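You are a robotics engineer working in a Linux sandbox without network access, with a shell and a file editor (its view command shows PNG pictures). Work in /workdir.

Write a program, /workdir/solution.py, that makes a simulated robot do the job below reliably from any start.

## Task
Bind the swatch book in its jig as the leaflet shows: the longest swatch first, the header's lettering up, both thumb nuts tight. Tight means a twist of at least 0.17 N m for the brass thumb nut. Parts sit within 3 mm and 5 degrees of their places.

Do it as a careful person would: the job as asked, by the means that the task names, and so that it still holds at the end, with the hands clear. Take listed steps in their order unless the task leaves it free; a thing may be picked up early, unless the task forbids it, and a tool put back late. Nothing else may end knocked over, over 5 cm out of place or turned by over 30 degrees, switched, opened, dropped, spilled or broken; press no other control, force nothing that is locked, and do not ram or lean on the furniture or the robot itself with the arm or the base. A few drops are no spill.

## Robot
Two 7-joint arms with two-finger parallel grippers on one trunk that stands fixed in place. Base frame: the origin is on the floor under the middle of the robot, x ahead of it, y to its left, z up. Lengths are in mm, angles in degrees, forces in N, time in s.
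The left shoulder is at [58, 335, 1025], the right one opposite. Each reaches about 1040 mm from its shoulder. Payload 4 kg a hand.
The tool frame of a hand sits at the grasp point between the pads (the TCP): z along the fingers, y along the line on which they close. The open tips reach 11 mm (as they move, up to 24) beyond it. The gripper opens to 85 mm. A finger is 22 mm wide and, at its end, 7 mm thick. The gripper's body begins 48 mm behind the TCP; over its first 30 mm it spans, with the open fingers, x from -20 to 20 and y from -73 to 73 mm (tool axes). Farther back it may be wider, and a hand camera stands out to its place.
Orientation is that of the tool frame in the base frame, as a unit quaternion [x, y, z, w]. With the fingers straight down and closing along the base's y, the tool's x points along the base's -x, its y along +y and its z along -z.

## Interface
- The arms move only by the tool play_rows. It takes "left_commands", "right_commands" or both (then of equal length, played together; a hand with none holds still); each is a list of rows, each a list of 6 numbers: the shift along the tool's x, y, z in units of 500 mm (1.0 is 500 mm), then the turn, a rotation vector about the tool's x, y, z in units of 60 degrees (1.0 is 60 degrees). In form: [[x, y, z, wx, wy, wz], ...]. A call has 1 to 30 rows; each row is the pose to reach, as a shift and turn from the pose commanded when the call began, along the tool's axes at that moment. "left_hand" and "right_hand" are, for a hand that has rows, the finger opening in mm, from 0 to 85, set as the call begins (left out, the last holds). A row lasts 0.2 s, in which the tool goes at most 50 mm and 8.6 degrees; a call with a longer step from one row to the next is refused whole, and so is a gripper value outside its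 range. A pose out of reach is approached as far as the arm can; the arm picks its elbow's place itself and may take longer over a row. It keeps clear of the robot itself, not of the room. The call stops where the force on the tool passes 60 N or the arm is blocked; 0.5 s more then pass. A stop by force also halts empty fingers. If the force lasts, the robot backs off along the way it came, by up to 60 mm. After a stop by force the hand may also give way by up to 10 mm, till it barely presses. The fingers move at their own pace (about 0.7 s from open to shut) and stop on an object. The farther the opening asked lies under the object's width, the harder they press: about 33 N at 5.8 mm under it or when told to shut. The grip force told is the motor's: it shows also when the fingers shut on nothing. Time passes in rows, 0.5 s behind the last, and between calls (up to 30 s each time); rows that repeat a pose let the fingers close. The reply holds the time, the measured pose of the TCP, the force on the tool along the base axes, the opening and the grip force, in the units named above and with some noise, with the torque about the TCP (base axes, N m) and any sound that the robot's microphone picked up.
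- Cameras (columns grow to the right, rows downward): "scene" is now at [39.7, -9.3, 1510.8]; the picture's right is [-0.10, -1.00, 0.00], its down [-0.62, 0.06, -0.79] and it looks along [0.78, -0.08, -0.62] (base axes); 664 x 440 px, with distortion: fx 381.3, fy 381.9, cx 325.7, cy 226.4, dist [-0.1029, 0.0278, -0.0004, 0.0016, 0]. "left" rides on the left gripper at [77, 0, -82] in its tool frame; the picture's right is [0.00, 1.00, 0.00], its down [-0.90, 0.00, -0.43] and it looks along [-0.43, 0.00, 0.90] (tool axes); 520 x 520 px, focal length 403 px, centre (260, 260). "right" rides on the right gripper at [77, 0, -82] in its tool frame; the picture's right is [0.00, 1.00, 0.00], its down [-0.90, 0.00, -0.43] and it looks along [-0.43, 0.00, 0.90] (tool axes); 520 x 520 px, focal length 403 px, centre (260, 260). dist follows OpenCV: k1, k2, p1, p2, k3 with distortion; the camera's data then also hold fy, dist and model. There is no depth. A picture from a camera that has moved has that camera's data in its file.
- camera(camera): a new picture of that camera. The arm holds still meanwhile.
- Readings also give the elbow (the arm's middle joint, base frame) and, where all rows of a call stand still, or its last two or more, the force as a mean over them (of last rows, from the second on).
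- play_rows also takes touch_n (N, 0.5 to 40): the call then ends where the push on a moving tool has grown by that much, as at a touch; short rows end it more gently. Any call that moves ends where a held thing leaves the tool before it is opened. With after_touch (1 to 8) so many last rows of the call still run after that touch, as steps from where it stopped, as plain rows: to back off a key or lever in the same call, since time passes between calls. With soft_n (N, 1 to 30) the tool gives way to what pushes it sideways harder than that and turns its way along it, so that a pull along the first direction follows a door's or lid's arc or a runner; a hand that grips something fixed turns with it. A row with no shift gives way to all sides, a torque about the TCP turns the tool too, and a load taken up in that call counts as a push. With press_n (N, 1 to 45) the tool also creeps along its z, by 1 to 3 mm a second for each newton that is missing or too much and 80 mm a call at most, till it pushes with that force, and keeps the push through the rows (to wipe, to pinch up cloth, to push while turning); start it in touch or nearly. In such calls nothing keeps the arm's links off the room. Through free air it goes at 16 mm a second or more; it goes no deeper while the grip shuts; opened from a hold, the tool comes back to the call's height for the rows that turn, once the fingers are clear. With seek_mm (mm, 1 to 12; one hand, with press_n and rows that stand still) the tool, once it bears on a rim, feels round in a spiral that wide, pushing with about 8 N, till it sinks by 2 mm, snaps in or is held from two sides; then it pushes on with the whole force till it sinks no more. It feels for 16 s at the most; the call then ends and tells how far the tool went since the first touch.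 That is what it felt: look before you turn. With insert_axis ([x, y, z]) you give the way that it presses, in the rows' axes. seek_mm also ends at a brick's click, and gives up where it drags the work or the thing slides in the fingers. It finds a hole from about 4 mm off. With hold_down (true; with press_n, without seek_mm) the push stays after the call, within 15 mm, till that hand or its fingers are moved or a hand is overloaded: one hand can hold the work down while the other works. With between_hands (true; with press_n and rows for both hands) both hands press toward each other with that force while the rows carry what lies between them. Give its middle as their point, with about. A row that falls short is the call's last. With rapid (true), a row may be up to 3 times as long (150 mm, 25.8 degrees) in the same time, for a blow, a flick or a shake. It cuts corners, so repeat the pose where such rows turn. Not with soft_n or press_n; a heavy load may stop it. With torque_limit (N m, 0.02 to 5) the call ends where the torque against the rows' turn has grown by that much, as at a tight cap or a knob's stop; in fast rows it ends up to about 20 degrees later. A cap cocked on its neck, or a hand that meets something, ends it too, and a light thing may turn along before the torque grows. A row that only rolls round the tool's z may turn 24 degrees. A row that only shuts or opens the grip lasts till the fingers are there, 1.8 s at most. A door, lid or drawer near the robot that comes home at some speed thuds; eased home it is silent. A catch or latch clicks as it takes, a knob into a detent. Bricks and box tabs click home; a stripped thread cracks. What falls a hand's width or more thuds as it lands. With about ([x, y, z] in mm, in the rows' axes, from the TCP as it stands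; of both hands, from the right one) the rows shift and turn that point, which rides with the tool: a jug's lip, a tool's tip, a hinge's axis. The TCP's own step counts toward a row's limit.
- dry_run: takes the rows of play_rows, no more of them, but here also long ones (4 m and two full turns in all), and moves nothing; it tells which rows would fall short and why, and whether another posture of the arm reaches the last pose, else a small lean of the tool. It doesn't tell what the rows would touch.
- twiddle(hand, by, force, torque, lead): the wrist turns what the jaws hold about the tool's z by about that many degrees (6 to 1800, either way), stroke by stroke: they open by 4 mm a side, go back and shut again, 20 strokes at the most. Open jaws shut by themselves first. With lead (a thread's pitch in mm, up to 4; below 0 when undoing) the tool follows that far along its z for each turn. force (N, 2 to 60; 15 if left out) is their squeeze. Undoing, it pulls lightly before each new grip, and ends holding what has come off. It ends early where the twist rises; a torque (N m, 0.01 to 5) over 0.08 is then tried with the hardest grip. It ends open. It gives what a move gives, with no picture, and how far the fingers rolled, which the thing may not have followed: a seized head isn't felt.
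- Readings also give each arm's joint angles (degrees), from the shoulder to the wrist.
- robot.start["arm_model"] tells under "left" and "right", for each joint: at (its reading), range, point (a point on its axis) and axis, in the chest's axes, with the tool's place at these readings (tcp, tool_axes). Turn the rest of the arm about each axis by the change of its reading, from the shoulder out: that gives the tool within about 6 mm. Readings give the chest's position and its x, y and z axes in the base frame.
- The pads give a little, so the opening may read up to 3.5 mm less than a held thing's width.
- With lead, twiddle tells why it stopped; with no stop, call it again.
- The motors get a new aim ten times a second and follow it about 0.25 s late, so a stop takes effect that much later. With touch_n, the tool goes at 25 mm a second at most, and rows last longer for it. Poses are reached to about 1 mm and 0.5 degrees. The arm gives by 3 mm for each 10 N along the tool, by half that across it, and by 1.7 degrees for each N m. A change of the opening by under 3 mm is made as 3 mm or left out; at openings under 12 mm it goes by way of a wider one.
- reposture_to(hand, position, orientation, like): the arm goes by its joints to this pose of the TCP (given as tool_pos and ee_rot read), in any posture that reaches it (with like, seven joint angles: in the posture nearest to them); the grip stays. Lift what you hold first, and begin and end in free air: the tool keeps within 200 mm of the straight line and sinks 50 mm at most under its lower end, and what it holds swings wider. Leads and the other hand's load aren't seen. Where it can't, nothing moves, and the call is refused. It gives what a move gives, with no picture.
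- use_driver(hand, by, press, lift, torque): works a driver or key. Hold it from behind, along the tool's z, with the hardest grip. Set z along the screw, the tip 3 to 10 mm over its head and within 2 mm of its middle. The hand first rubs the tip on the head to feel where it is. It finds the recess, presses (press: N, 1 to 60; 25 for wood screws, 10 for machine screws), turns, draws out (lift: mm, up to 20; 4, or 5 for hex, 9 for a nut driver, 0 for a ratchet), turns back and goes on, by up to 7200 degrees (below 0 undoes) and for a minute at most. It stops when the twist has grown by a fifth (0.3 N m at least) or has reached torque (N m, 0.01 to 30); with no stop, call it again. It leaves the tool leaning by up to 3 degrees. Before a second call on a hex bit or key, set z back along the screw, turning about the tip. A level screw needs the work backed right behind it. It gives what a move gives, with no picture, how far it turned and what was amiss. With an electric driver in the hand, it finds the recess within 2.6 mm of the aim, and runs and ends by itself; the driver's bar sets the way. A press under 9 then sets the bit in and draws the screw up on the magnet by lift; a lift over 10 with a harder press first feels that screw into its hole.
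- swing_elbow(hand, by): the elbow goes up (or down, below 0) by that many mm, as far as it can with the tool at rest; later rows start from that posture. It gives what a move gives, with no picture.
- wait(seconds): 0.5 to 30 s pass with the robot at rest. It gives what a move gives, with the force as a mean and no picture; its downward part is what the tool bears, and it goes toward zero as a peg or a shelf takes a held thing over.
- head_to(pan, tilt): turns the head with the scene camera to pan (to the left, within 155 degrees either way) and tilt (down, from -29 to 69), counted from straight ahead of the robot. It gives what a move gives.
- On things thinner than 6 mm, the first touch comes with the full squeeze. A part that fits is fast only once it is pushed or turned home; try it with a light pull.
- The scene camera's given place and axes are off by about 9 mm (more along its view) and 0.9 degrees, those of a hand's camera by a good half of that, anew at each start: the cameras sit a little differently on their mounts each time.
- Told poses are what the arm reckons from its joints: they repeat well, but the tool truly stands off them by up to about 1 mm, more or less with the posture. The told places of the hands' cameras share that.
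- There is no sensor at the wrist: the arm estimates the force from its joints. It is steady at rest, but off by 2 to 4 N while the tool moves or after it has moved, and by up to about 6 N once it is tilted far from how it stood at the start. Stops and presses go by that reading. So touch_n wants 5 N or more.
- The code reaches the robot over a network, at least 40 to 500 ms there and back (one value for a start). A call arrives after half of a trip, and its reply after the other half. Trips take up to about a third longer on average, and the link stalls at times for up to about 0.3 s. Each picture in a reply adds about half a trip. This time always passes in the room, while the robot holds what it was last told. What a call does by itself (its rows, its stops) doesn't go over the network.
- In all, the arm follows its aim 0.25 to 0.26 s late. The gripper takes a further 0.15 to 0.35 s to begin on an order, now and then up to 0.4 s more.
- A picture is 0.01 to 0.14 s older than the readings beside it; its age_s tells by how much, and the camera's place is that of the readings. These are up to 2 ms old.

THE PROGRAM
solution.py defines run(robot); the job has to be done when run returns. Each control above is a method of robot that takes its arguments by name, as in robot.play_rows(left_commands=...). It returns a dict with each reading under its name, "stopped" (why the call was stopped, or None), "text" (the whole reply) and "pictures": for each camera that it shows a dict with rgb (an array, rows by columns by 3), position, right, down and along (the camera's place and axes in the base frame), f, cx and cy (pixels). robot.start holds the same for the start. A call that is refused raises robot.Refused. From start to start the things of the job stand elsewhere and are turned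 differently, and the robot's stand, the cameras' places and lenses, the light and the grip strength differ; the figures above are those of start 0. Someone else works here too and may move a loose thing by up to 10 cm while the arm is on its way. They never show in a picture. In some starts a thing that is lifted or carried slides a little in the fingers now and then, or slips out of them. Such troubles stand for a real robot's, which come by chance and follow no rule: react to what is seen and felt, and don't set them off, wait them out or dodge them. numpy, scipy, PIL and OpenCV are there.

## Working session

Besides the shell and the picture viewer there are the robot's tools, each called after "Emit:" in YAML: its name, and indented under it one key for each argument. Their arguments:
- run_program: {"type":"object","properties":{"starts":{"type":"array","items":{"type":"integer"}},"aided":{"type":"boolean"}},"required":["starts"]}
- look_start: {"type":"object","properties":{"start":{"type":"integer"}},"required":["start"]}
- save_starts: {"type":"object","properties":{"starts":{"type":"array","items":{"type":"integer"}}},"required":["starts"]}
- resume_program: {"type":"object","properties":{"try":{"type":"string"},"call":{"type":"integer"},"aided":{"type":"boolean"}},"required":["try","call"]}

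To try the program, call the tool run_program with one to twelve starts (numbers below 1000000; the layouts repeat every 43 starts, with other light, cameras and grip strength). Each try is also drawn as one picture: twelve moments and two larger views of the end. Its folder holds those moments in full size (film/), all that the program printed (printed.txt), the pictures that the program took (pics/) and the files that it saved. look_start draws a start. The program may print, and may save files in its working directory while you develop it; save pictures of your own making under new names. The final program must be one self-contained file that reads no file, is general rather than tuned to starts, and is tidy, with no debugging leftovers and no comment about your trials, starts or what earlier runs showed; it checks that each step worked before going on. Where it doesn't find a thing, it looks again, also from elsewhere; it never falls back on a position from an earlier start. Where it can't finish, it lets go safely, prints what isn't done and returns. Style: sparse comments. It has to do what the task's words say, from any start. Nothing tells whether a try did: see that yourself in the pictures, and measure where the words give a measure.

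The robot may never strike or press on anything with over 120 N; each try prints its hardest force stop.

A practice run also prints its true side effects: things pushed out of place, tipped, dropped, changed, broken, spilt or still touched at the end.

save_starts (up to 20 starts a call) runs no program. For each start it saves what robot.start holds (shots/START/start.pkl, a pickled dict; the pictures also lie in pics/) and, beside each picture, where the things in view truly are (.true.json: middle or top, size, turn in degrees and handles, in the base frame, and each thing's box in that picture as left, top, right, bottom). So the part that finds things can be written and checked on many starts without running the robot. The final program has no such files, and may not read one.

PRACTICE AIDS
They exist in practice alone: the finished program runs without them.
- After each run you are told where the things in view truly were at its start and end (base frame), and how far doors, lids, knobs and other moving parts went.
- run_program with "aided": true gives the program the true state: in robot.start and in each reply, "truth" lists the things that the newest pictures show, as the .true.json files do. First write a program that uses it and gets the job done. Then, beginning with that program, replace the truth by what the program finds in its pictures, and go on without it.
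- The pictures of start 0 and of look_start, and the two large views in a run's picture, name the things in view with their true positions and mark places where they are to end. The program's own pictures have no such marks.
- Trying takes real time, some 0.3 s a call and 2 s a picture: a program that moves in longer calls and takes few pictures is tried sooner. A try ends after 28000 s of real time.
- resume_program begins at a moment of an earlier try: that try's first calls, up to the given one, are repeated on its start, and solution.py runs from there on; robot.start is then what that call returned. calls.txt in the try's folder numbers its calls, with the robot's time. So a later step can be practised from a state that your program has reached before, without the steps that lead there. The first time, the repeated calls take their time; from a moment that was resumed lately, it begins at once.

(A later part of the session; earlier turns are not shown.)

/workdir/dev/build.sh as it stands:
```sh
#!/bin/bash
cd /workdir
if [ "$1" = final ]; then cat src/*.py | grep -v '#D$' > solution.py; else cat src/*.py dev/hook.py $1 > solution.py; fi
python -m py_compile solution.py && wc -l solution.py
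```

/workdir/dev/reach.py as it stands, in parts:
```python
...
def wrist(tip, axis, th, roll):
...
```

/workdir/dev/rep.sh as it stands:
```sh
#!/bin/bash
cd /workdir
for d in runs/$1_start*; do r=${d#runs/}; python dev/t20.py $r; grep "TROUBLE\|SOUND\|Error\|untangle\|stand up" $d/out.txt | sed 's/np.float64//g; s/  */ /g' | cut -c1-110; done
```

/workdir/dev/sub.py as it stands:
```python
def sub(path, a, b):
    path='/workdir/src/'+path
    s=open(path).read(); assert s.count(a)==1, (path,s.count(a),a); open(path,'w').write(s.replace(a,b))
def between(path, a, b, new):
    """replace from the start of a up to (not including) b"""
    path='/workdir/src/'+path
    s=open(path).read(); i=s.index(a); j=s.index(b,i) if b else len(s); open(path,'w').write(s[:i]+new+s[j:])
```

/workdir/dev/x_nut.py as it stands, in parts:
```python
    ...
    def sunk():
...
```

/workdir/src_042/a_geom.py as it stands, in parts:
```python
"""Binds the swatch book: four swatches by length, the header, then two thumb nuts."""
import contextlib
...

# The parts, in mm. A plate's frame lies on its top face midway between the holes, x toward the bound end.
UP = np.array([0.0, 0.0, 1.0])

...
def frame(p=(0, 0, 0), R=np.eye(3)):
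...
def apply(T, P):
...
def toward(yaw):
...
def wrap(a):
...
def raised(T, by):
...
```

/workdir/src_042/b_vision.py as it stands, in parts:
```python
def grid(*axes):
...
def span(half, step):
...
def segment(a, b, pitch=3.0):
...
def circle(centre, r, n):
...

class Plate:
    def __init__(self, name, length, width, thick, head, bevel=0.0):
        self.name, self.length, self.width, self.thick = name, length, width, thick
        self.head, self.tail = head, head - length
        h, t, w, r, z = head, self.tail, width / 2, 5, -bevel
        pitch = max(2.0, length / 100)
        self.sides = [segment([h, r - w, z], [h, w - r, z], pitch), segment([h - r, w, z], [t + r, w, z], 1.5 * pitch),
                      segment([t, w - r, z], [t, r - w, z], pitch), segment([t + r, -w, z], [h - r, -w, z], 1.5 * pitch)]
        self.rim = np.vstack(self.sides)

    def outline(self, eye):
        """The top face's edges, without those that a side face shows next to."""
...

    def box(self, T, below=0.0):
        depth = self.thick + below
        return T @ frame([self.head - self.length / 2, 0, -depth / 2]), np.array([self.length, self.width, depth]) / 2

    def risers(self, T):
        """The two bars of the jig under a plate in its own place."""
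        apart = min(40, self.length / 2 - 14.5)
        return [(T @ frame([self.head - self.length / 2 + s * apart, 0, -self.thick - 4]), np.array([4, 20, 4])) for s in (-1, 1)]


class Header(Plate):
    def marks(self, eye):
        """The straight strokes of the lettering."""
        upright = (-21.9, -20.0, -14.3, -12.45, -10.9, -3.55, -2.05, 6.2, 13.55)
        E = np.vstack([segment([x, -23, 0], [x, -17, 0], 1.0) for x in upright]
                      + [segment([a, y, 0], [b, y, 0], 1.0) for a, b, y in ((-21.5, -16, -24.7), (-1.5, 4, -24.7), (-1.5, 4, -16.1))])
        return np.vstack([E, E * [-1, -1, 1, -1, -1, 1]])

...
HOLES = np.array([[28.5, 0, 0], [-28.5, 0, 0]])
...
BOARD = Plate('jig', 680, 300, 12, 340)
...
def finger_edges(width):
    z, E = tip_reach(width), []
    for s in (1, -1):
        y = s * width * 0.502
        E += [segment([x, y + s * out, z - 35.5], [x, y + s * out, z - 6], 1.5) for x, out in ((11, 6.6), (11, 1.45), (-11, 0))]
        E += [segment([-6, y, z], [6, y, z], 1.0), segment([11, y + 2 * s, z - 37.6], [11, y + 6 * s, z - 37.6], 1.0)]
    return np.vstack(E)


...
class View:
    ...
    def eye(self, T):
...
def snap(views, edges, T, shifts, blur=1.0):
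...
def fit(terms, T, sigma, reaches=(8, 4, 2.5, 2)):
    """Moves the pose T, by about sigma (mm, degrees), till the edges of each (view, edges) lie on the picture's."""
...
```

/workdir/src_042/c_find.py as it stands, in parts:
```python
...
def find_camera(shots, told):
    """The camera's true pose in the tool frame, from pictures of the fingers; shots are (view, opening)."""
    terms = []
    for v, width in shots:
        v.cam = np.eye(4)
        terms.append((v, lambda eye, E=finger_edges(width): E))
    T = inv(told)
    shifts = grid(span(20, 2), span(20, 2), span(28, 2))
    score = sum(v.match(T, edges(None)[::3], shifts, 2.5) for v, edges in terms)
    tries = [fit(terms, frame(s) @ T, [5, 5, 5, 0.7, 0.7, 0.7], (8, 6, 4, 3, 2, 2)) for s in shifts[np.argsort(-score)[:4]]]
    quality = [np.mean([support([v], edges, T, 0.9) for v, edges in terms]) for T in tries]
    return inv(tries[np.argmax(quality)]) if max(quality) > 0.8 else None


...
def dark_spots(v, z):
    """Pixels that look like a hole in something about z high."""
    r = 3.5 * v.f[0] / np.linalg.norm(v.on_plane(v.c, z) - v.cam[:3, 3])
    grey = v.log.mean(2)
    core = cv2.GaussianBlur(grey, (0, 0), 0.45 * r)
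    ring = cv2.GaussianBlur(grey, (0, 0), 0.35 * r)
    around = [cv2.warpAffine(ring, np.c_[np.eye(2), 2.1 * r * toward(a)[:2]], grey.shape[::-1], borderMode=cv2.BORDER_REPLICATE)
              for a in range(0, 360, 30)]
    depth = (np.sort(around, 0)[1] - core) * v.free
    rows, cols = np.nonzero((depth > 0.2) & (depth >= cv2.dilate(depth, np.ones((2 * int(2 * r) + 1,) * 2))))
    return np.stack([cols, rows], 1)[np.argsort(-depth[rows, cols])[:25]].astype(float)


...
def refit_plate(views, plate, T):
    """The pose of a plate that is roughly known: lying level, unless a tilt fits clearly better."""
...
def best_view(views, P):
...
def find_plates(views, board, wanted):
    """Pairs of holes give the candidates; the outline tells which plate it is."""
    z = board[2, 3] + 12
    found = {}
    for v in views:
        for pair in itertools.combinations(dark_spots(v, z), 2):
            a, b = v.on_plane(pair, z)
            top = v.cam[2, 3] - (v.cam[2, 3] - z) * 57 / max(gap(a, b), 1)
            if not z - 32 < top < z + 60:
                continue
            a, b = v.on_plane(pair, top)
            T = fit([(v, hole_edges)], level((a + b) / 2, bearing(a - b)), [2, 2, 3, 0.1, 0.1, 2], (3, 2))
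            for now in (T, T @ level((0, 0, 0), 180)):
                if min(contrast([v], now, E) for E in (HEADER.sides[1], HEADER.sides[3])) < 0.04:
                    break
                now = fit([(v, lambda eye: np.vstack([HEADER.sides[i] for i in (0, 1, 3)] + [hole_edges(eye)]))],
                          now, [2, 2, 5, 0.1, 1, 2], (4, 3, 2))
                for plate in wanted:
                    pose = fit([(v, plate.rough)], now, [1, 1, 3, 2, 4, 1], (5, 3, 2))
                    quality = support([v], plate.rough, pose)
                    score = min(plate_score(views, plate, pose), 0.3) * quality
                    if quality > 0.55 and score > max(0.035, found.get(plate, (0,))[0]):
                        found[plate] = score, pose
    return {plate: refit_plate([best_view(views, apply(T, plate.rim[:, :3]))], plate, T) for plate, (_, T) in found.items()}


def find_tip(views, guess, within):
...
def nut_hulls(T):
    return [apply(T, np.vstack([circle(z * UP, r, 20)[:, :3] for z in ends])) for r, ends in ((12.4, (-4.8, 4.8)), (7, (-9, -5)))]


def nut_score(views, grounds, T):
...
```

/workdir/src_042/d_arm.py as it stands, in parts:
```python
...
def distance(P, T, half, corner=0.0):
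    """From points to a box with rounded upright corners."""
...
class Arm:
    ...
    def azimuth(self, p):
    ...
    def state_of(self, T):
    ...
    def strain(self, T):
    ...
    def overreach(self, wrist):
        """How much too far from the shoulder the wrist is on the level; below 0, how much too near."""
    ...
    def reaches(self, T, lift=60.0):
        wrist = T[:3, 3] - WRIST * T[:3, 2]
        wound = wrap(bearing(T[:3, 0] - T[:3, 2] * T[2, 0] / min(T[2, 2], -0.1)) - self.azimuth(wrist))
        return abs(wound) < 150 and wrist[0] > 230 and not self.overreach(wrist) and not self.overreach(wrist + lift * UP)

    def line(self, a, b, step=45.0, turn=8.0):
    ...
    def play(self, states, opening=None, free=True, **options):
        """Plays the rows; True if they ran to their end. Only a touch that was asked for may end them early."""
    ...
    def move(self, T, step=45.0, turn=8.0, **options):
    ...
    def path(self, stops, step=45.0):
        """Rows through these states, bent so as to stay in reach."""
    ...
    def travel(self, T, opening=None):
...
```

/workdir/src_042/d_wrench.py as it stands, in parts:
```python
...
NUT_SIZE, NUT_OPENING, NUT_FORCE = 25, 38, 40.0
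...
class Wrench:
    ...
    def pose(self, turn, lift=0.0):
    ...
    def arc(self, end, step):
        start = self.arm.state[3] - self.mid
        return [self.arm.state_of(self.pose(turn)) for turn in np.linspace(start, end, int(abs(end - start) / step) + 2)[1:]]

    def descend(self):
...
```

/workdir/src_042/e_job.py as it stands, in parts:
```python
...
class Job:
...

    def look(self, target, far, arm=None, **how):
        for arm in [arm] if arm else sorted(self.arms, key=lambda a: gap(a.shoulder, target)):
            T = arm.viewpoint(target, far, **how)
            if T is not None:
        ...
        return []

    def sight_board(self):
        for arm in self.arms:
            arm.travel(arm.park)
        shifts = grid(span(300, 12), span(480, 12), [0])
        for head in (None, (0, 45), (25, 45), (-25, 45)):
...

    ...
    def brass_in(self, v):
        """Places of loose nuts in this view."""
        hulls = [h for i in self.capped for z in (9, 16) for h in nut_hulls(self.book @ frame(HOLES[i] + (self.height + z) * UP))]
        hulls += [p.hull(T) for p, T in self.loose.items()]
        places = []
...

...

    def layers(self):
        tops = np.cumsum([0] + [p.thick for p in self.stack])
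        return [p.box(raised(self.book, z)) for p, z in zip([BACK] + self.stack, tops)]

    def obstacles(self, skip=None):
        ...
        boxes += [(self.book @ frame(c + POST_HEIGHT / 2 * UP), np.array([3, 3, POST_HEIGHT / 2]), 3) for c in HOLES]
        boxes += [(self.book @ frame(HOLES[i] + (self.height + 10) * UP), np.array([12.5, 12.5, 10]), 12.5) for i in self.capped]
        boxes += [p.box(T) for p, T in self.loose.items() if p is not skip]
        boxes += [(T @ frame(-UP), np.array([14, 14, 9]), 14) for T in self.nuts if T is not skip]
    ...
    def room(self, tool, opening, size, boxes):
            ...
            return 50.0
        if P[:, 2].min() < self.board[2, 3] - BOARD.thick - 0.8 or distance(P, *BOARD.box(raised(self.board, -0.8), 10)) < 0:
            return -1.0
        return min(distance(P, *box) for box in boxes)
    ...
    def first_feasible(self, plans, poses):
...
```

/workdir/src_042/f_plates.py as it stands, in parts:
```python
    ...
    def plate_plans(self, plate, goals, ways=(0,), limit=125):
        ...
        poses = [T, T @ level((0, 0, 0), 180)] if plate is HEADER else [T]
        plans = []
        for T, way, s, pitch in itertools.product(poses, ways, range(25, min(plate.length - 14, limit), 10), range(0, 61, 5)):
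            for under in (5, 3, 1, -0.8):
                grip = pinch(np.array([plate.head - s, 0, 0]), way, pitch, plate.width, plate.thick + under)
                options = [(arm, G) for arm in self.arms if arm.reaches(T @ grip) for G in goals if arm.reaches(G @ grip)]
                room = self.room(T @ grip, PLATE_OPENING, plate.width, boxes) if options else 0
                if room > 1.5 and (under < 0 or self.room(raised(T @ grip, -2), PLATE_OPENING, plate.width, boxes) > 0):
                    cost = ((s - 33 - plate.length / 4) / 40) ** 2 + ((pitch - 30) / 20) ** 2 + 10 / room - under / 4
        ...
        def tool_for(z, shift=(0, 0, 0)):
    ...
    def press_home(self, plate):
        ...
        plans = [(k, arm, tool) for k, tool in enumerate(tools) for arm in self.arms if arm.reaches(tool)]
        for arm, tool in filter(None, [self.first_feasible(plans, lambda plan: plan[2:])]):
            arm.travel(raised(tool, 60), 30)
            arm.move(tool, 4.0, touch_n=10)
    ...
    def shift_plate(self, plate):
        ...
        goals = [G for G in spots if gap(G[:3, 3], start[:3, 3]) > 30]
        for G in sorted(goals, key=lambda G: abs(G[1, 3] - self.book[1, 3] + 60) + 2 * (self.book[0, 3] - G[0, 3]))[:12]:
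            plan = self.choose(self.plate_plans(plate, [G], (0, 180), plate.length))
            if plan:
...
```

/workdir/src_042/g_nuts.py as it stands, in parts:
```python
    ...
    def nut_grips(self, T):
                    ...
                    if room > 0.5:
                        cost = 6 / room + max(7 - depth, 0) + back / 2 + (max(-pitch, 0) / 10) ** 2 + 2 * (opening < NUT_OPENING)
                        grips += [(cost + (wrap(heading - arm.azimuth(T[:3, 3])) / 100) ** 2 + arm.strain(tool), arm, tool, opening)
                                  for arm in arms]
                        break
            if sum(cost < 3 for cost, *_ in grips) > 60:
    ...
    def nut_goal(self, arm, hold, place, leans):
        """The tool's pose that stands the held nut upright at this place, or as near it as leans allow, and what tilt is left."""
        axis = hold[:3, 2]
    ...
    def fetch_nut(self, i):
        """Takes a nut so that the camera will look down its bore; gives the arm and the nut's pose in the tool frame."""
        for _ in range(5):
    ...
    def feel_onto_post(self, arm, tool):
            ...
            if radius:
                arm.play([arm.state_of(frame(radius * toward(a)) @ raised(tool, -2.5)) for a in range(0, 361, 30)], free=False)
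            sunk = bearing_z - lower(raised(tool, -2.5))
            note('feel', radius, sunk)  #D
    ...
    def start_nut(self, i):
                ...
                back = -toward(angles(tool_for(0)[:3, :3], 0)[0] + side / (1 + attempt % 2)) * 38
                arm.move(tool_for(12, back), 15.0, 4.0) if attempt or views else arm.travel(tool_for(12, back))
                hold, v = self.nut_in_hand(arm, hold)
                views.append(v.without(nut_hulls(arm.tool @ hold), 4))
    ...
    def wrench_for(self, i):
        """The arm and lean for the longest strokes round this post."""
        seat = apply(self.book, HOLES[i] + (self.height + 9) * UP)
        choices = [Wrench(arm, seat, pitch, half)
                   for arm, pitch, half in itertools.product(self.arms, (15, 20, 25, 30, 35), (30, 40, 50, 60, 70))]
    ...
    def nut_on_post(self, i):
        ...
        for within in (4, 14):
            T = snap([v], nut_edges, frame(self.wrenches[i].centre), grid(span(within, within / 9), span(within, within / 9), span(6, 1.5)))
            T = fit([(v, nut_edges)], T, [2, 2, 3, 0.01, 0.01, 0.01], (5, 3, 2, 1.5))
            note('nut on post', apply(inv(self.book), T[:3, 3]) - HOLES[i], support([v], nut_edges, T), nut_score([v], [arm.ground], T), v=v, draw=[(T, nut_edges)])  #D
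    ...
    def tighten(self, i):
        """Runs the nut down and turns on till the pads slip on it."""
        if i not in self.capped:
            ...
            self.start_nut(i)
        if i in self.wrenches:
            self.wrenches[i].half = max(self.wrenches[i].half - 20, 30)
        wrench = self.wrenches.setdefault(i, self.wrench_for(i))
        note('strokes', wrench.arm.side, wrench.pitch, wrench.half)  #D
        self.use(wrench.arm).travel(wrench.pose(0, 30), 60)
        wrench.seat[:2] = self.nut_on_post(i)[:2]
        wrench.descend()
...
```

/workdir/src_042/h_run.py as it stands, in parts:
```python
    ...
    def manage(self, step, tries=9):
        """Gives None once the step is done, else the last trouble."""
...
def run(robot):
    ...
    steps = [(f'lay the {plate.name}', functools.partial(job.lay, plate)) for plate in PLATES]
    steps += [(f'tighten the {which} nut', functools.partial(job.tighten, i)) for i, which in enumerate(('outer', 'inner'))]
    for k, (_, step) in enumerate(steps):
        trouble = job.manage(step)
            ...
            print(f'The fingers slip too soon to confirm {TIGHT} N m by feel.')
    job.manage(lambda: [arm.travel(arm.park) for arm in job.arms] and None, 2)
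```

```bash
cd /workdir/dev; python - <<'E'
from sub import *
sub('a_geom.py','''# The parts, in mm. A plate's frame lies on its top face midway between the holes, x toward the bound end.
UP =''','''UP =''')
sub('b_vision.py','''class Plate:
''','''class Plate:
    """A plate's frame lies on its top face midway between the holes, x toward the bound end."""

''')
sub('b_vision.py','''        self.sides = [segment([h, r - w, z], [h, w - r, z], pitch), segment([h - r, w, z], [t + r, w, z], 1.5 * pitch),
                      segment([t, w - r, z], [t, r - w, z], pitch), segment([t + r, -w, z], [h - r, -w, z], 1.5 * pitch)]
''','''        self.sides = [segment([h, r - w, z], [h, w - r, z], pitch),
                      segment([h - r, w, z], [t + r, w, z], 1.5 * pitch),
                      segment([t, w - r, z], [t, r - w, z], pitch),
                      segment([t + r, -w, z], [h - r, -w, z], 1.5 * pitch)]
''')
sub('b_vision.py','''        apart = min(40, self.length / 2 - 14.5)
        return [(T @ frame([self.head - self.length / 2 + s * apart, 0, -self.thick - 4]), np.array([4, 20, 4])) for s in (-1, 1)]
''','''        middle, apart = self.head - self.length / 2, min(40, self.length / 2 - 14.5)
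        return [(T @ frame([middle + s * apart, 0, -self.thick - 4]), np.array([4, 20, 4])) for s in (-1, 1)]
''')
sub('b_vision.py','''        E = np.vstack([segment([x, -23, 0], [x, -17, 0], 1.0) for x in upright]
                      + [segment([a, y, 0], [b, y, 0], 1.0) for a, b, y in ((-21.5, -16, -24.7), (-1.5, 4, -24.7), (-1.5, 4, -16.1))])
''','''        across = (-21.5, -16, -24.7), (-1.5, 4, -24.7), (-1.5, 4, -16.1)
        E = np.vstack([segment([x, -23, 0], [x, -17, 0], 1.0) for x in upright]
                      + [segment([a, y, 0], [b, y, 0], 1.0) for a, b, y in across])
''')
sub('b_vision.py','''        E += [segment([x, y + s * out, z - 35.5], [x, y + s * out, z - 6], 1.5) for x, out in ((11, 6.6), (11, 1.45), (-11, 0))]
''','''        E += [segment([x, y + s * out, z - 35.5], [x, y + s * out, z - 6], 1.5)
              for x, out in ((11, 6.6), (11, 1.45), (-11, 0))]
''')
sub('b_vision.py','''    def box(self, T, below=0.0):
        depth = self.thick + below
''','''    def box(self, T, below=0.0):
        depth = self.thick + below
''')
sub('c_find.py','''    tries = [fit(terms, frame(s) @ T, [5, 5, 5, 0.7, 0.7, 0.7], (8, 6, 4, 3, 2, 2)) for s in shifts[np.argsort(-score)[:4]]]
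''','''    tries = [fit(terms, frame(s) @ T, [5, 5, 5, 0.7, 0.7, 0.7], (8, 6, 4, 3, 2, 2))
             for s in shifts[np.argsort(-score)[:4]]]
''')
sub('c_find.py','''    around = [cv2.warpAffine(ring, np.c_[np.eye(2), 2.1 * r * toward(a)[:2]], grey.shape[::-1], borderMode=cv2.BORDER_REPLICATE)
              for a in range(0, 360, 30)]
''','''    shifts = [np.c_[np.eye(2), 2.1 * r * toward(a)[:2]] for a in range(0, 360, 30)]
    around = [cv2.warpAffine(ring, M, grey.shape[::-1], borderMode=cv2.BORDER_REPLICATE) for M in shifts]
''')
sub('c_find.py','''    return {plate: refit_plate([best_view(views, apply(T, plate.rim[:, :3]))], plate, T) for plate, (_, T) in found.items()}
''','''    return {plate: refit_plate([best_view(views, apply(T, plate.rim[:, :3]))], plate, T)
            for plate, (_, T) in found.items()}
''')
sub('c_find.py','''    return [apply(T, np.vstack([circle(z * UP, r, 20)[:, :3] for z in ends])) for r, ends in ((12.4, (-4.8, 4.8)), (7, (-9, -5)))]
''','''    return [apply(T, np.vstack([circle(z * UP, r, 20)[:, :3] for z in ends]))
            for r, ends in ((12.4, (-4.8, 4.8)), (7, (-9, -5)))]
''')
sub('d_arm.py','''        return abs(wound) < 150 and wrist[0] > 230 and not self.overreach(wrist) and not self.overreach(wrist + lift * UP)
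''','''        return abs(wound) < 150 and wrist[0] > 230 and not any(self.overreach(wrist + z * UP) for z in (0, lift))
''')
sub('d_wrench.py','''        return [self.arm.state_of(self.pose(turn)) for turn in np.linspace(start, end, int(abs(end - start) / step) + 2)[1:]]
''','''        turns = np.linspace(start, end, int(abs(end - start) / step) + 2)[1:]
        return [self.arm.state_of(self.pose(turn)) for turn in turns]
''')
sub('e_job.py','''        hulls = [h for i in self.capped for z in (9, 16) for h in nut_hulls(self.book @ frame(HOLES[i] + (self.height + z) * UP))]
''','''        hulls = [hull for i in self.capped for z in (9, 16) for hull in nut_hulls(self.on_post(i, z))]
''')
sub('e_job.py','''        boxes += [(self.book @ frame(HOLES[i] + (self.height + 10) * UP), np.array([12.5, 12.5, 10]), 12.5) for i in self.capped]
''','''        boxes += [(self.on_post(i, 10), np.array([12.5, 12.5, 10]), 12.5) for i in self.capped]
''')
sub('e_job.py','''    def layers(self):
''','''    def on_post(self, i, over_stack):
        return self.book @ frame(HOLES[i] + (self.height + over_stack) * UP)

    def layers(self):
''')
sub('g_nuts.py','''        seat = apply(self.book, HOLES[i] + (self.height + 9) * UP)
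''','''        seat = self.on_post(i, 9)[:3, 3]
''')
sub('e_job.py','''        if P[:, 2].min() < self.board[2, 3] - BOARD.thick - 0.8 or distance(P, *BOARD.box(raised(self.board, -0.8), 10)) < 0:
''','''        sunk = raised(self.board, -0.8)
        if P[:, 2].min() < sunk[2, 3] - BOARD.thick or distance(P, *BOARD.box(sunk, 10)) < 0:
''')
sub('e_job.py','''    def look(self''','''    def park(self):
        for arm in self.arms:
            arm.travel(arm.park)

    def look(self''')
sub('e_job.py','''        for arm in self.arms:
            arm.travel(arm.park)
        shifts = grid''','''        self.park()
        shifts = grid''')
sub('h_run.py','''    job.manage(lambda: [arm.travel(arm.park) for arm in job.arms] and None, 2)''','''    job.manage(job.park, 2)''')
sub('h_run.py','''    steps += [(f'tighten the {which} nut', functools.partial(job.tighten, i)) for i, which in enumerate(('outer', 'inner'))]
''','''    steps += [(f'tighten nut {i + 1}', functools.partial(job.tighten, i)) for i in range(len(HOLES))]
''')
sub('f_plates.py','''        plans = []
        for T, way, s, pitch in itertools.product(poses, ways, range(25, min(plate.length - 14, limit), 10), range(0, 61, 5)):
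''','''        places = range(25, min(plate.length - 14, limit), 10)
        plans = []
        for T, way, s, pitch in itertools.product(poses, ways, places, range(0, 61, 5)):
''')
sub('f_plates.py','''                options = [(arm, G) for arm in self.arms if arm.reaches(T @ grip) for G in goals if arm.reaches(G @ grip)]
''','''                options = [(arm, G) for arm in self.arms if arm.reaches(T @ grip)
                           for G in goals if arm.reaches(G @ grip)]
''')
sub('f_plates.py','''        for G in sorted(goals, key=lambda G: abs(G[1, 3] - self.book[1, 3] + 60) + 2 * (self.book[0, 3] - G[0, 3]))[:12]:
''','''        goals.sort(key=lambda G: abs(G[1, 3] - self.book[1, 3] + 60) + 2 * (self.book[0, 3] - G[0, 3]))
        for G in goals[:12]:
''')
sub('g_nuts.py','''                        cost = 6 / room + max(7 - depth, 0) + back / 2 + (max(-pitch, 0) / 10) ** 2 + 2 * (opening < NUT_OPENING)
                        grips += [(cost + (wrap(heading - arm.azimuth(T[:3, 3])) / 100) ** 2 + arm.strain(tool), arm, tool, opening)
                                  for arm in arms]
''','''                        cost = 6 / room + 2 * (opening < NUT_OPENING) + max(7 - depth, 0) + back / 2
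                        cost += (max(-pitch, 0) / 10) ** 2
                        for arm in arms:
                            effort = (wrap(heading - arm.azimuth(T[:3, 3])) / 100) ** 2 + arm.strain(tool)
                            grips.append((cost + effort, arm, tool, opening))
''')
sub('g_nuts.py','''"""The tool's pose that stands the held nut upright at this place, or as near it as leans allow, and what tilt is left."""''','''"""The tool's pose that holds the nut at this place, as upright as leans allow, and what tilt is left."""''')
sub('g_nuts.py','''"""Takes a nut so that the camera will look down its bore; gives the arm and the nut's pose in the tool frame."""''','''"""Takes a nut so that the camera looks down its bore; gives the arm and the nut's pose in the tool frame."""''')
sub('g_nuts.py','''                arm.play([arm.state_of(frame(radius * toward(a)) @ raised(tool, -2.5)) for a in range(0, 361, 30)], free=False)
''','''                ring = [frame(radius * toward(a)) @ raised(tool, -2.5) for a in range(0, 361, 30)]
                arm.play([arm.state_of(T) for T in ring], free=False)
''')
sub('g_nuts.py','''            T = snap([v], nut_edges, frame(self.wrenches[i].centre), grid(span(within, within / 9), span(within, within / 9), span(6, 1.5)))
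''','''            shifts = grid(span(within, within / 9), span(within, within / 9), span(6, 1.5))
            T = snap([v], nut_edges, frame(self.wrenches[i].centre), shifts)
''')
sub('g_nuts.py','''        if i in self.wrenches:
            self.wrenches[i].half = max(self.wrenches[i].half - 20, 30)
        wrench = self.wrenches.setdefault(i, self.wrench_for(i))
''','''        if i in self.wrenches:
            self.wrenches[i].half = max(self.wrenches[i].half - 20, 30)
        else:
            self.wrenches[i] = self.wrench_for(i)
        wrench = self.wrenches[i]
''')
sub('g_nuts.py','''        """Runs the nut down and turns on till the pads slip on it."""''','''        """Runs the nut down and turns on till the pads slip on it; after a trouble, in shorter strokes."""''')
sub('g_nuts.py','''                arm.move(tool_for(12, back), 15.0, 4.0) if attempt or views else arm.travel(tool_for(12, back))
''','''                if attempt or views:
                    arm.move(tool_for(12, back), 15.0, 4.0)
                else:
                    arm.travel(tool_for(12, back))
''')
sub('f_plates.py','''        for arm, tool in filter(None, [self.first_feasible(plans, lambda plan: plan[2:])]):
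''','''        plan = self.first_feasible(plans, lambda plan: plan[2:])
        if plan:
            arm, tool = plan
''')
E
cd ..; dev/build.sh final; awk 'length>120{print FILENAME": "FNR": "length": "$0}' solution.py; grep -n "#" solution.py | cut -c1-140; grep -n "note\|vec(" solution.py | grep -v rotvec
```

```text
1631 solution.py
18:# ---------------------------------------------------------------- geometry
82:# ---------------------------------------------------------------- models: edge samples, as rows of point and tangent
226:# ---------------------------------------------------------------- pictures
363:# ---------------------------------------------------------------- finding things
571:# ---------------------------------------------------------------- the arms
843:# ---------------------------------------------------------------- turning a nut
939:# ---------------------------------------------------------------- the job
955:    # ------------------------------------------------------------ looking
1075:    # ------------------------------------------------------------ room for the hand
1134:    # ------------------------------------------------------------ taking and leaving
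1172:    # ------------------------------------------------------------ swatches and header
1344:    # ------------------------------------------------------------ thumb nuts
1488:        # Set down off centre first, where it cannot enter, the nut tells at what height it bears on the tip.
1597:    # ------------------------------------------------------------ all steps
```

```bash
cd /workdir; python - <<'E'
import sys; sys.path.insert(0,'dev')
from sub import *
sub('a_geom.py','"""Binds the swatch book: four swatches by length, the header, then two thumb nuts."""','"""Binds the swatch book: four swatches by length, the header, then two thumb nuts. Units are mm and degrees."""')
E
dev/build.sh
```

```text
1696 solution.py
```

Emit:
run_program:
  starts: [20,21,22,23,24,25,26,27,28,29,30]
  aided: true

```text
start 20: the program ran to its end; ended at 1625 s after 877 calls; force stops 0; side effects: none; picture: runs/043_start20/film.png
truly, at the start (base frame, mm): blue linen swatch middle [750.0, 245.0, 763.0], turned 180.0 degrees; cream linen swatch middle [750.0, -215.0, 763.0], turned 180.0 degrees; red linen swatch middle [750.0, 155.0, 763.0], turned 180.0 degrees; yellow linen swatch middle [750.0, -305.0, 763.0], turned 180.0 degrees; walnut header middle [670.0, 20.0, 764.0], turned -90.0 degrees; brass thumb nut middle [607.0, -60.0, 759.0], turned -68.0 degrees; brass thumb nut middle [589.0, -160.0, 750.0], turned 128.0 degrees
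truly, at the end (base frame, mm): blue linen swatch middle [780.0, -22.0, 763.0], turned -91.0 degrees; cream linen swatch middle [780.0, -5.0, 769.0], turned -91.0 degrees; red linen swatch middle [781.0, 14.0, 775.0], turned -91.0 degrees; yellow linen swatch middle [780.0, 31.0, 781.0], turned -91.0 degrees; walnut header middle [781.0, 45.0, 788.0], turned -91.0 degrees; brass thumb nut middle [781.0, 74.0, 800.0], turned -56.0 degrees; brass thumb nut middle [780.0, 17.0, 800.0], turned 67.0 degrees; yellow air stapler middle [433.0, 931.0, 762.0], turned -82.0 degrees
truly, parts that move: yellow air stapler magazine slide slides from 0 (shut) to 110 (open) mm: 0 at the start, 0 to 0 on the way, 0 at the end; yellow air stapler trigger turns from 0 (shut) to 14 (open) degrees: -0 at the start, -0 to -0 on the way, -0 at the end
The swatch book is bound; the nuts hold against about 0.14 and 0.22 N m.
The fingers slip too soon to confirm 0.17 N m by feel.

start 21: the program ran to its end; ended at 1224 s after 643 calls; force stops 0; side effects: none; picture: runs/043_start21/film.png
truly, at the start (base frame, mm): blue linen swatch middle [700.0, 95.0, 763.0], turned 180.0 degrees; cream linen swatch middle [700.0, -365.0, 763.0], turned 180.0 degrees; red linen swatch middle [700.0, 5.0, 763.0], turned 180.0 degrees; yellow linen swatch middle [700.0, -455.0, 763.0], turned 180.0 degrees; walnut header middle [620.0, -130.0, 764.0], turned -90.0 degrees; brass thumb nut middle [565.0, -223.0, 759.0], turned -55.0 degrees; brass thumb nut middle [557.0, -161.0, 759.0], turned 145.0 degrees; binding jig middle [700.0, -180.0, 750.0], turned -90.0 degrees; swatch book back middle [730.0, -180.0, 778.0], turned -90.0 degrees
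truly, at the end (base frame, mm): blue linen swatch middle [729.0, -172.0, 763.0], turned -91.0 degrees; cream linen swatch middle [729.0, -154.0, 769.0], turned -91.0 degrees; red linen swatch middle [730.0, -136.0, 775.0], turned -91.0 degrees; yellow linen swatch middle [730.0, -119.0, 781.0], turned -91.0 degrees; walnut header middle [730.0, -104.0, 788.0], turned -91.0 degrees; brass thumb nut middle [730.0, -133.0, 800.0], turned -95.0 degrees; brass thumb nut middle [731.0, -76.0, 800.0], turned 99.0 degrees; blue-striped screwdriver middle [652.0, 826.0, 755.0], turned 25.0 degrees
The swatch book is bound; the nuts hold against about 0.32 and 0.26 N m.

start 22: the program ran to its end; ended at 1548 s after 671 calls; force stops 0; side effects: none; picture: runs/043_start22/film.png
truly, at the start (base frame, mm): blue linen swatch middle [700.0, 295.0, 763.0], turned -180.0 degrees; cream linen swatch middle [700.0, -165.0, 763.0], turned -180.0 degrees; red linen swatch middle [700.0, 205.0, 763.0], turned -180.0 degrees; yellow linen swatch middle [700.0, -255.0, 763.0], turned -180.0 degrees; walnut header middle [620.0, 70.0, 764.0], turned -90.0 degrees; brass thumb nut middle [575.0, 179.0, 759.0], turned -40.0 degrees; brass thumb nut middle [534.0, -168.0, 752.0], turned 92.0 degrees; binding jig middle [700.0, 20.0, 750.0], turned -90.0 degrees; swatch book back middle [730.0, 20.0, 778.0], turned -90.0 degrees
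truly, at the end (base frame, mm): blue linen swatch middle [729.0, 29.0, 763.0], turned -91.0 degrees; cream linen swatch middle [730.0, 46.0, 769.0], turned -90.0 degrees; red linen swatch middle [730.0, 63.0, 775.0], turned -91.0 degrees; yellow linen swatch middle [729.0, 81.0, 781.0], turned -90.0 degrees; walnut header middle [730.0, 95.0, 788.0], turned -91.0 degrees; brass thumb nut middle [731.0, 124.0, 800.0], turned -100.0 degrees; brass thumb nut middle [730.0, 67.0, 800.0], turned -16.0 degrees
truly, parts that move: yellow air stapler magazine slide slides from 0 (shut) to 110 (open) mm: 0 at the start, 0 to 0 on the way, 0 at the end
The swatch book is bound; the nuts hold against about 0.27 and 0.21 N m.

start 23: the program ran to its end; ended at 1398 s after 731 calls; force stops 0; side effects: none; picture: runs/043_start23/film.png
truly, at the start (base frame, mm): blue linen swatch middle [650.0, 295.0, 763.0], turned 180.0 degrees; cream linen swatch middle [650.0, -165.0, 763.0], turned 180.0 degrees; red linen swatch middle [650.0, 205.0, 763.0], turned 180.0 degrees; yellow linen swatch middle [650.0, -255.0, 763.0], turned 180.0 degrees; walnut header middle [570.0, 70.0, 764.0], turned -90.0 degrees; brass thumb nut middle [528.0, -15.0, 759.0], turned 45.0 degrees; brass thumb nut middle [511.0, -125.0, 759.0], turned -179.0 degrees; binding jig middle [650.0, 20.0, 750.0], turned -90.0 degrees
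truly, at the end (base frame, mm): blue linen swatch middle [680.0, 29.0, 763.0], turned -91.0 degrees; cream linen swatch middle [680.0, 47.0, 769.0], turned -91.0 degrees; red linen swatch middle [680.0, 64.0, 775.0], turned -91.0 degrees; yellow linen swatch middle [680.0, 82.0, 781.0], turned -92.0 degrees; walnut header middle [680.0, 95.0, 788.0], turned -90.0 degrees; brass thumb nut middle [681.0, 125.0, 800.0], turned 51.0 degrees; brass thumb nut middle [680.0, 68.0, 800.0], turned 85.0 degrees; seat foam middle [830.0, 700.0, 772.0]; bare seat pad middle [830.0, 700.0, 747.0], turned -94.0 degrees
The swatch book is bound; the nuts hold against about 0.29 and 0.24 N m.

start 24: the program ran to its end; ended at 1232 s after 679 calls; force stops 0; side effects: none; picture: runs/043_start24/film.png
truly, at the start (base frame, mm): blue linen swatch middle [700.0, 95.0, 763.0], turned 180.0 degrees; cream linen swatch middle [700.0, -365.0, 763.0], turned 180.0 degrees; red linen swatch middle [700.0, 5.0, 763.0], turned 180.0 degrees; yellow linen swatch middle [700.0, -455.0, 763.0], turned 180.0 degrees; walnut header middle [620.0, -130.0, 764.0], turned -90.0 degrees; brass thumb nut middle [661.0, -225.0, 759.0], turned -56.0 degrees; brass thumb nut middle [614.0, -53.0, 759.0], turned -1.0 degrees; binding jig middle [700.0, -180.0, 750.0], turned -90.0 degrees; swatch book back middle [730.0, -180.0, 778.0], turned -90.0 degrees
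truly, at the end (base frame, mm): blue linen swatch middle [729.0, -171.0, 763.0], turned -91.0 degrees; cream linen swatch middle [730.0, -153.0, 769.0], turned -91.0 degrees; red linen swatch middle [730.0, -135.0, 775.0], turned -91.0 degrees; yellow linen swatch middle [730.0, -118.0, 781.0], turned -91.0 degrees; walnut header middle [730.0, -103.0, 788.0], turned -91.0 degrees; brass thumb nut middle [731.0, -75.0, 800.0], turned -117.0 degrees; brass thumb nut middle [730.0, -132.0, 800.0], turned -62.0 degrees; yellow air stapler magazine slide middle [365.0, 718.0, 762.0], slid to 0.0 (shut 0.0, open 110.0); yellow air stapler trigger middle [414.0, 764.0, 762.0], turned to -0.0 degrees (shut 0.0, open 14.0); yellow air stapler middle [383.0, 781.0, 762.0], turned -82.0 degrees; blue-striped screwdriver middle [652.0, 826.0, 755.0], turned 25.0 degrees
truly, parts that move: yellow air stapler magazine slide slides from 0 (shut) to 110 (open) mm: 0 at the start, 0 to 0 on the way, 0 at the end; yellow air stapler trigger turns from 0 (shut) to 14 (open) degrees: -0 at the start, -0 to -0 on the way, -0 at the end
The swatch book is bound; the nuts hold against about 0.49 and 0.45 N m.

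start 25: the program ran to its end; ended at 1330 s after 698 calls; force stops 0; side effects: none; picture: runs/043_start25/film.png
truly, at the start (base frame, mm): blue linen swatch middle [650.0, 245.0, 763.0], turned 180.0 degrees; cream linen swatch middle [650.0, -215.0, 763.0], turned 180.0 degrees; red linen swatch middle [650.0, 155.0, 763.0], turned 180.0 degrees; yellow linen swatch middle [650.0, -305.0, 763.0], turned 180.0 degrees; walnut header middle [570.0, 20.0, 764.0], turned -90.0 degrees; brass thumb nut middle [491.0, 118.0, 752.0], turned 117.0 degrees; brass thumb nut middle [745.0, -274.0, 759.0], turned 99.0 degrees; binding jig middle [650.0, -30.0, 750.0], turned -90.0 degrees; swatch book back middle [680.0, -30.0, 778.0], turned -90.0 degrees
truly, at the end (base frame, mm): blue linen swatch middle [680.0, -21.0, 763.0], turned -91.0 degrees; cream linen swatch middle [680.0, -4.0, 769.0], turned -90.0 degrees; red linen swatch middle [680.0, 14.0, 775.0], turned -91.0 degrees; yellow linen swatch middle [680.0, 31.0, 781.0], turned -90.0 degrees; walnut header middle [680.0, 46.0, 788.0], turned -91.0 degrees; brass thumb nut middle [681.0, 75.0, 800.0], turned -153.0 degrees; brass thumb nut middle [680.0, 18.0, 800.0], turned 40.0 degrees; seat foam middle [830.0, 650.0, 772.0]; bare seat pad middle [830.0, 650.0, 747.0], turned -94.0 degrees; blue-striped screwdriver middle [602.0, 976.0, 755.0], turned 25.0 degrees
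truly, parts that move: yellow air stapler magazine slide slides from 0 (shut) to 110 (open) mm: -0 at the start, -0 to -0 on the way, -0 at the end; yellow air stapler trigger turns from 0 (shut) to 14 (open) degrees: -0 at the start, -0 to -0 on the way, -0 at the end
The swatch book is bound; the nuts hold against about 0.34 and 0.37 N m.

start 26: the program ran to its end; ended at 1468 s after 707 calls; force stops 0; side effects: none; picture: runs/043_start26/film.png
truly, at the start (base frame, mm): blue linen swatch middle [650.0, 195.0, 763.0], turned 180.0 degrees; cream linen swatch middle [650.0, -265.0, 763.0], turned 180.0 degrees; red linen swatch middle [650.0, 105.0, 763.0], turned 180.0 degrees; yellow linen swatch middle [650.0, -355.0, 763.0], turned 180.0 degrees; walnut header middle [570.0, -30.0, 764.0], turned -90.0 degrees; brass thumb nut middle [501.0, -62.0, 759.0], turned 49.0 degrees; brass thumb nut middle [512.0, 29.0, 759.0], turned -152.0 degrees; binding jig middle [650.0, -80.0, 750.0], turned -90.0 degrees; swatch book back middle [680.0, -80.0, 778.0], turned -90.0 degrees
truly, at the end (base frame, mm): blue linen swatch middle [680.0, -71.0, 763.0], turned -91.0 degrees; cream linen swatch middle [680.0, -54.0, 769.0], turned -91.0 degrees; red linen swatch middle [680.0, -36.0, 775.0], turned -91.0 degrees; yellow linen swatch middle [681.0, -19.0, 781.0], turned -91.0 degrees; walnut header middle [680.0, -5.0, 788.0], turned -91.0 degrees; brass thumb nut middle [681.0, -33.0, 800.0], turned -19.0 degrees; brass thumb nut middle [681.0, 24.0, 800.0], turned -155.0 degrees; yellow air stapler magazine slide middle [315.0, 818.0, 762.0], slid to 0.0 (shut 0.0, open 110.0); blue-striped screwdriver middle [602.0, 926.0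, 755.0], turned 25.0 degrees; seat foam middle [830.0, 600.0, 772.0]; yellow air stapler middle [333.0, 881.0, 762.0], turned -82.0 degrees; bare seat pad middle [830.0, 600.0, 747.0], turned -94.0 degrees
truly, parts that move: yellow air stapler magazine slide slides from 0 (shut) to 110 (open) mm: 0 at the start, 0 to 0 on the way, 0 at the end
The swatch book is bound; the nuts hold against about 0.17 and 0.25 N m.
The fingers slip too soon to confirm 0.17 N m by feel.

start 27: the program ran to its end; ended at 1445 s after 706 calls; force stops 0; side effects: none; picture: runs/043_start27/film.png
truly, at the start (base frame, mm): blue linen swatch middle [650.0, 95.0, 763.0], turned 180.0 degrees; cream linen swatch middle [650.0, -365.0, 763.0], turned 180.0 degrees; red linen swatch middle [650.0, 5.0, 763.0], turned 180.0 degrees; yellow linen swatch middle [650.0, -455.0, 763.0], turned 180.0 degrees; walnut header middle [570.0, -130.0, 764.0], turned -90.0 degrees; brass thumb nut middle [491.0, -335.0, 752.0], turned -93.0 degrees; brass thumb nut middle [517.0, -276.0, 759.0], turned 45.0 degrees; binding jig middle [650.0, -180.0, 750.0], turned -90.0 degrees; swatch book back middle [680.0, -180.0, 778.0], turned -90.0 degrees
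truly, at the end (base frame, mm): blue linen swatch middle [680.0, -172.0, 763.0], turned -91.0 degrees; cream linen swatch middle [681.0, -154.0, 769.0], turned -91.0 degrees; red linen swatch middle [681.0, -137.0, 775.0], turned -91.0 degrees; yellow linen swatch middle [681.0, -119.0, 781.0], turned -91.0 degrees; walnut header middle [681.0, -104.0, 788.0], turned -90.0 degrees; brass thumb nut middle [681.0, -133.0, 800.0], turned 171.0 degrees; brass thumb nut middle [682.0, -76.0, 800.0], turned 29.0 degrees; blue-striped screwdriver middle [602.0, 826.0, 755.0], turned 25.0 degrees; yellow air stapler trigger middle [364.0, 764.0, 762.0], turned to -0.0 degrees (shut 0.0, open 14.0); yellow air stapler magazine slide middle [315.0, 718.0, 762.0], slid to -0.0 (shut 0.0, open 110.0); yellow air stapler middle [333.0, 781.0, 762.0], turned -82.0 degrees; seat foam middle [830.0, 500.0, 772.0]; bare seat pad middle [830.0, 500.0, 747.0], turned -94.0 degrees
truly, parts that move: yellow air stapler magazine slide slides from 0 (shut) to 110 (open) mm: -0 at the start, -0 to -0 on the way, -0 at the end; yellow air stapler trigger turns from 0 (shut) to 14 (open) degrees: -0 at the start, -0 to -0 on the way, -0 at the end
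The swatch book is bound; the nuts hold against about 0.20 and 0.22 N m.

start 28: the program ran to its end; ended at 1197 s after 677 calls; force stops 0; side effects: none; picture: runs/043_start28/film.png
truly, at the start (base frame, mm): blue linen swatch middle [700.0, 145.0, 763.0], turned 180.0 degrees; cream linen swatch middle [700.0, -315.0, 763.0], turned 180.0 degrees; red linen swatch middle [700.0, 55.0, 763.0], turned 180.0 degrees; yellow linen swatch middle [700.0, -405.0, 763.0], turned 180.0 degrees; walnut header middle [620.0, -80.0, 764.0], turned -90.0 degrees; brass thumb nut middle [629.0, -462.0, 759.0], turned 125.0 degrees; brass thumb nut middle [561.0, -17.0, 759.0], turned -138.0 degrees
truly, at the end (base frame, mm): blue linen swatch middle [729.0, -122.0, 763.0], turned -91.0 degrees; cream linen swatch middle [729.0, -104.0, 769.0], turned -91.0 degrees; red linen swatch middle [729.0, -87.0, 775.0], turned -91.0 degrees; yellow linen swatch middle [729.0, -69.0, 781.0], turned -91.0 degrees; walnut header middle [729.0, -54.0, 788.0], turned -90.0 degrees; brass thumb nut middle [730.0, -83.0, 800.0], turned 111.0 degrees; brass thumb nut middle [730.0, -26.0, 800.0], turned -134.0 degrees
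The swatch book is bound; the nuts hold against about 0.40 and 0.39 N m.

start 29: the program ran to its end; ended at 1450 s after 741 calls; force stops 0; side effects: none; picture: runs/043_start29/film.png
truly, at the start (base frame, mm): blue linen swatch middle [750.0, 245.0, 763.0], turned -180.0 degrees; cream linen swatch middle [750.0, -215.0, 763.0], turned -180.0 degrees; red linen swatch middle [750.0, 155.0, 763.0], turned -180.0 degrees; yellow linen swatch middle [750.0, -305.0, 763.0], turned -180.0 degrees; walnut header middle [670.0, 20.0, 764.0], turned -90.0 degrees; brass thumb nut middle [648.0, -288.0, 759.0], turned -168.0 degrees; brass thumb nut middle [675.0, -362.0, 759.0], turned 88.0 degrees
truly, at the end (base frame, mm): blue linen swatch middle [780.0, -22.0, 763.0], turned -91.0 degrees; cream linen swatch middle [780.0, -5.0, 769.0], turned -91.0 degrees; red linen swatch middle [781.0, 13.0, 775.0], turned -91.0 degrees; yellow linen swatch middle [780.0, 30.0, 781.0], turned -91.0 degrees; walnut header middle [780.0, 45.0, 788.0], turned -91.0 degrees; brass thumb nut middle [781.0, 74.0, 800.0], turned -170.0 degrees; brass thumb nut middle [780.0, 17.0, 800.0], turned 48.0 degrees
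The swatch book is bound; the nuts hold against about 0.13 and 0.15 N m.
The fingers slip too soon to confirm 0.17 N m by feel.

start 30: the program ran to its end; ended at 1339 s after 666 calls; force stops 0; side effects: none; picture: runs/043_start30/film.png
truly, at the start (base frame, mm): blue linen swatch middle [750.0, 245.0, 763.0], turned 180.0 degrees; cream linen swatch middle [750.0, -215.0, 763.0], turned 180.0 degrees; red linen swatch middle [750.0, 155.0, 763.0], turned 180.0 degrees; yellow linen swatch middle [750.0, -305.0, 763.0], turned 180.0 degrees; walnut header middle [670.0, 20.0, 764.0], turned -90.0 degrees; brass thumb nut middle [590.0, -77.0, 750.0], turned 160.0 degrees; brass thumb nut middle [615.0, 51.0, 759.0], turned 102.0 degrees; binding jig middle [750.0, -30.0, 750.0], turned -90.0 degrees; swatch book back middle [780.0, -30.0, 778.0], turned -90.0 degrees
truly, at the end (base frame, mm): blue linen swatch middle [780.0, -22.0, 763.0], turned -91.0 degrees; cream linen swatch middle [780.0, -4.0, 769.0], turned -91.0 degrees; red linen swatch middle [780.0, 13.0, 775.0], turned -91.0 degrees; yellow linen swatch middle [780.0, 31.0, 781.0], turned -91.0 degrees; walnut header middle [780.0, 46.0, 788.0], turned -90.0 degrees; brass thumb nut middle [780.0, 17.0, 800.0], turned 112.0 degrees; brass thumb nut middle [781.0, 74.0, 800.0], turned 109.0 degrees
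The swatch book is bound; the nuts hold against about 0.27 and 0.22 N m.
```

```bash
cd /workdir; dev/rep.sh 043 | cut -c1-200; grep -h " shoulder:" runs/043*/out.txt
```

```text
043_start20 | (806 0) F32.80 T0.15 F32.60 T0.14 (800 32) (800 32) | (806 0) F33.30 T0.27 F32.80 T0.18 (800 31) (800 31)
129 t200 TROUBLE: it slipped out of the fingers
276 t414 TROUBLE: the fingers did not get it
316 t477 TROUBLE: it slipped out of the fingers
349 t526 TROUBLE: it slipped out of the fingers
043_start21 | (806 0) F29.30 T0.33 F29.10 T0.31 (800 25) (800 25) | (806 0) F28.20 T0.25 F28.70 T0.27 (800 35) (800 35)
043_start22 | (806 0) F44.10 T0.42 F39.10 T0.12 (800 75) (800 75) | (806 0) F28.20 T0.21 F28.00 T0.20 (800 37) (800 37)
419 t897 stand up: left [ 516.8 -168.3 766.41 1.96 60. 0. ] [477.35 -26.35 765.35 -40.49 -25. 0. ] 38
043_start23 | (806 0) F31.80 T0.35 F32.20 T0.24 (800 26) (800 26) | (806 0) F32.00 T0.26 F32.20 T0.21 (800 32) (800 33)
450 t812 TROUBLE: it slipped out of the fingers
043_start24 | (806 0) F39.70 T0.51 F39.10 T0.46 (800 40) (800 40) | (806 0) F40.00 T0.55 F39.40 T0.35 (800 45) (800 45)
222 t304 TROUBLE: the fingers did not get it
043_start25 | (806 0) F36.40 T0.34 F36.40 T0.33 (800 36) (800 36) | (806 0) F36.70 T0.37 F36.90 T0.37 (800 41) (800 41)
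448 t813 TROUBLE: the fingers did not get it
043_start26 | (806 0) F31.00 T0.20 F31.60 T0.13 (800 22) (800 22) | (806 0) F30.90 T0.26 F30.80 T0.24 (800 27) (800 27)
186 t293 TROUBLE: it slipped out of the fingers
043_start27 | (806 0) F32.10 T0.26 F32.00 T0.15 (800 22) | (806 0) F32.00 T0.24 F31.90 T0.19 (800 29)
424 t806 stand up: left [ 479.05 -335.67 767.87 1.6 50. 0. ] [423.52 -24.18 772.71 -44.28 -1.11 -0. ] 38
455 t870 TROUBLE: the fingers did not get it
043_start28 | (806 0) F38.70 T0.42 F38.90 T0.39 (800 41) (800 41) | (806 0) F38.40 T0.50 F38.20 T0.28 (800 47) (800 47)
433 t712 TROUBLE: it is no longer where it was
043_start29 | (806 0) F24.40 T0.15 F25.10 T0.12 (800 22) (800 22) | (806 0) F25.00 T0.17 F24.60 T0.13 (800 27) (800 27)
043_start30 | (806 0) F30.30 T0.31 F29.40 T0.22 (800 22) (800 22) | (806 0) F29.90 T0.26 F29.80 T0.18 (800 32)
```

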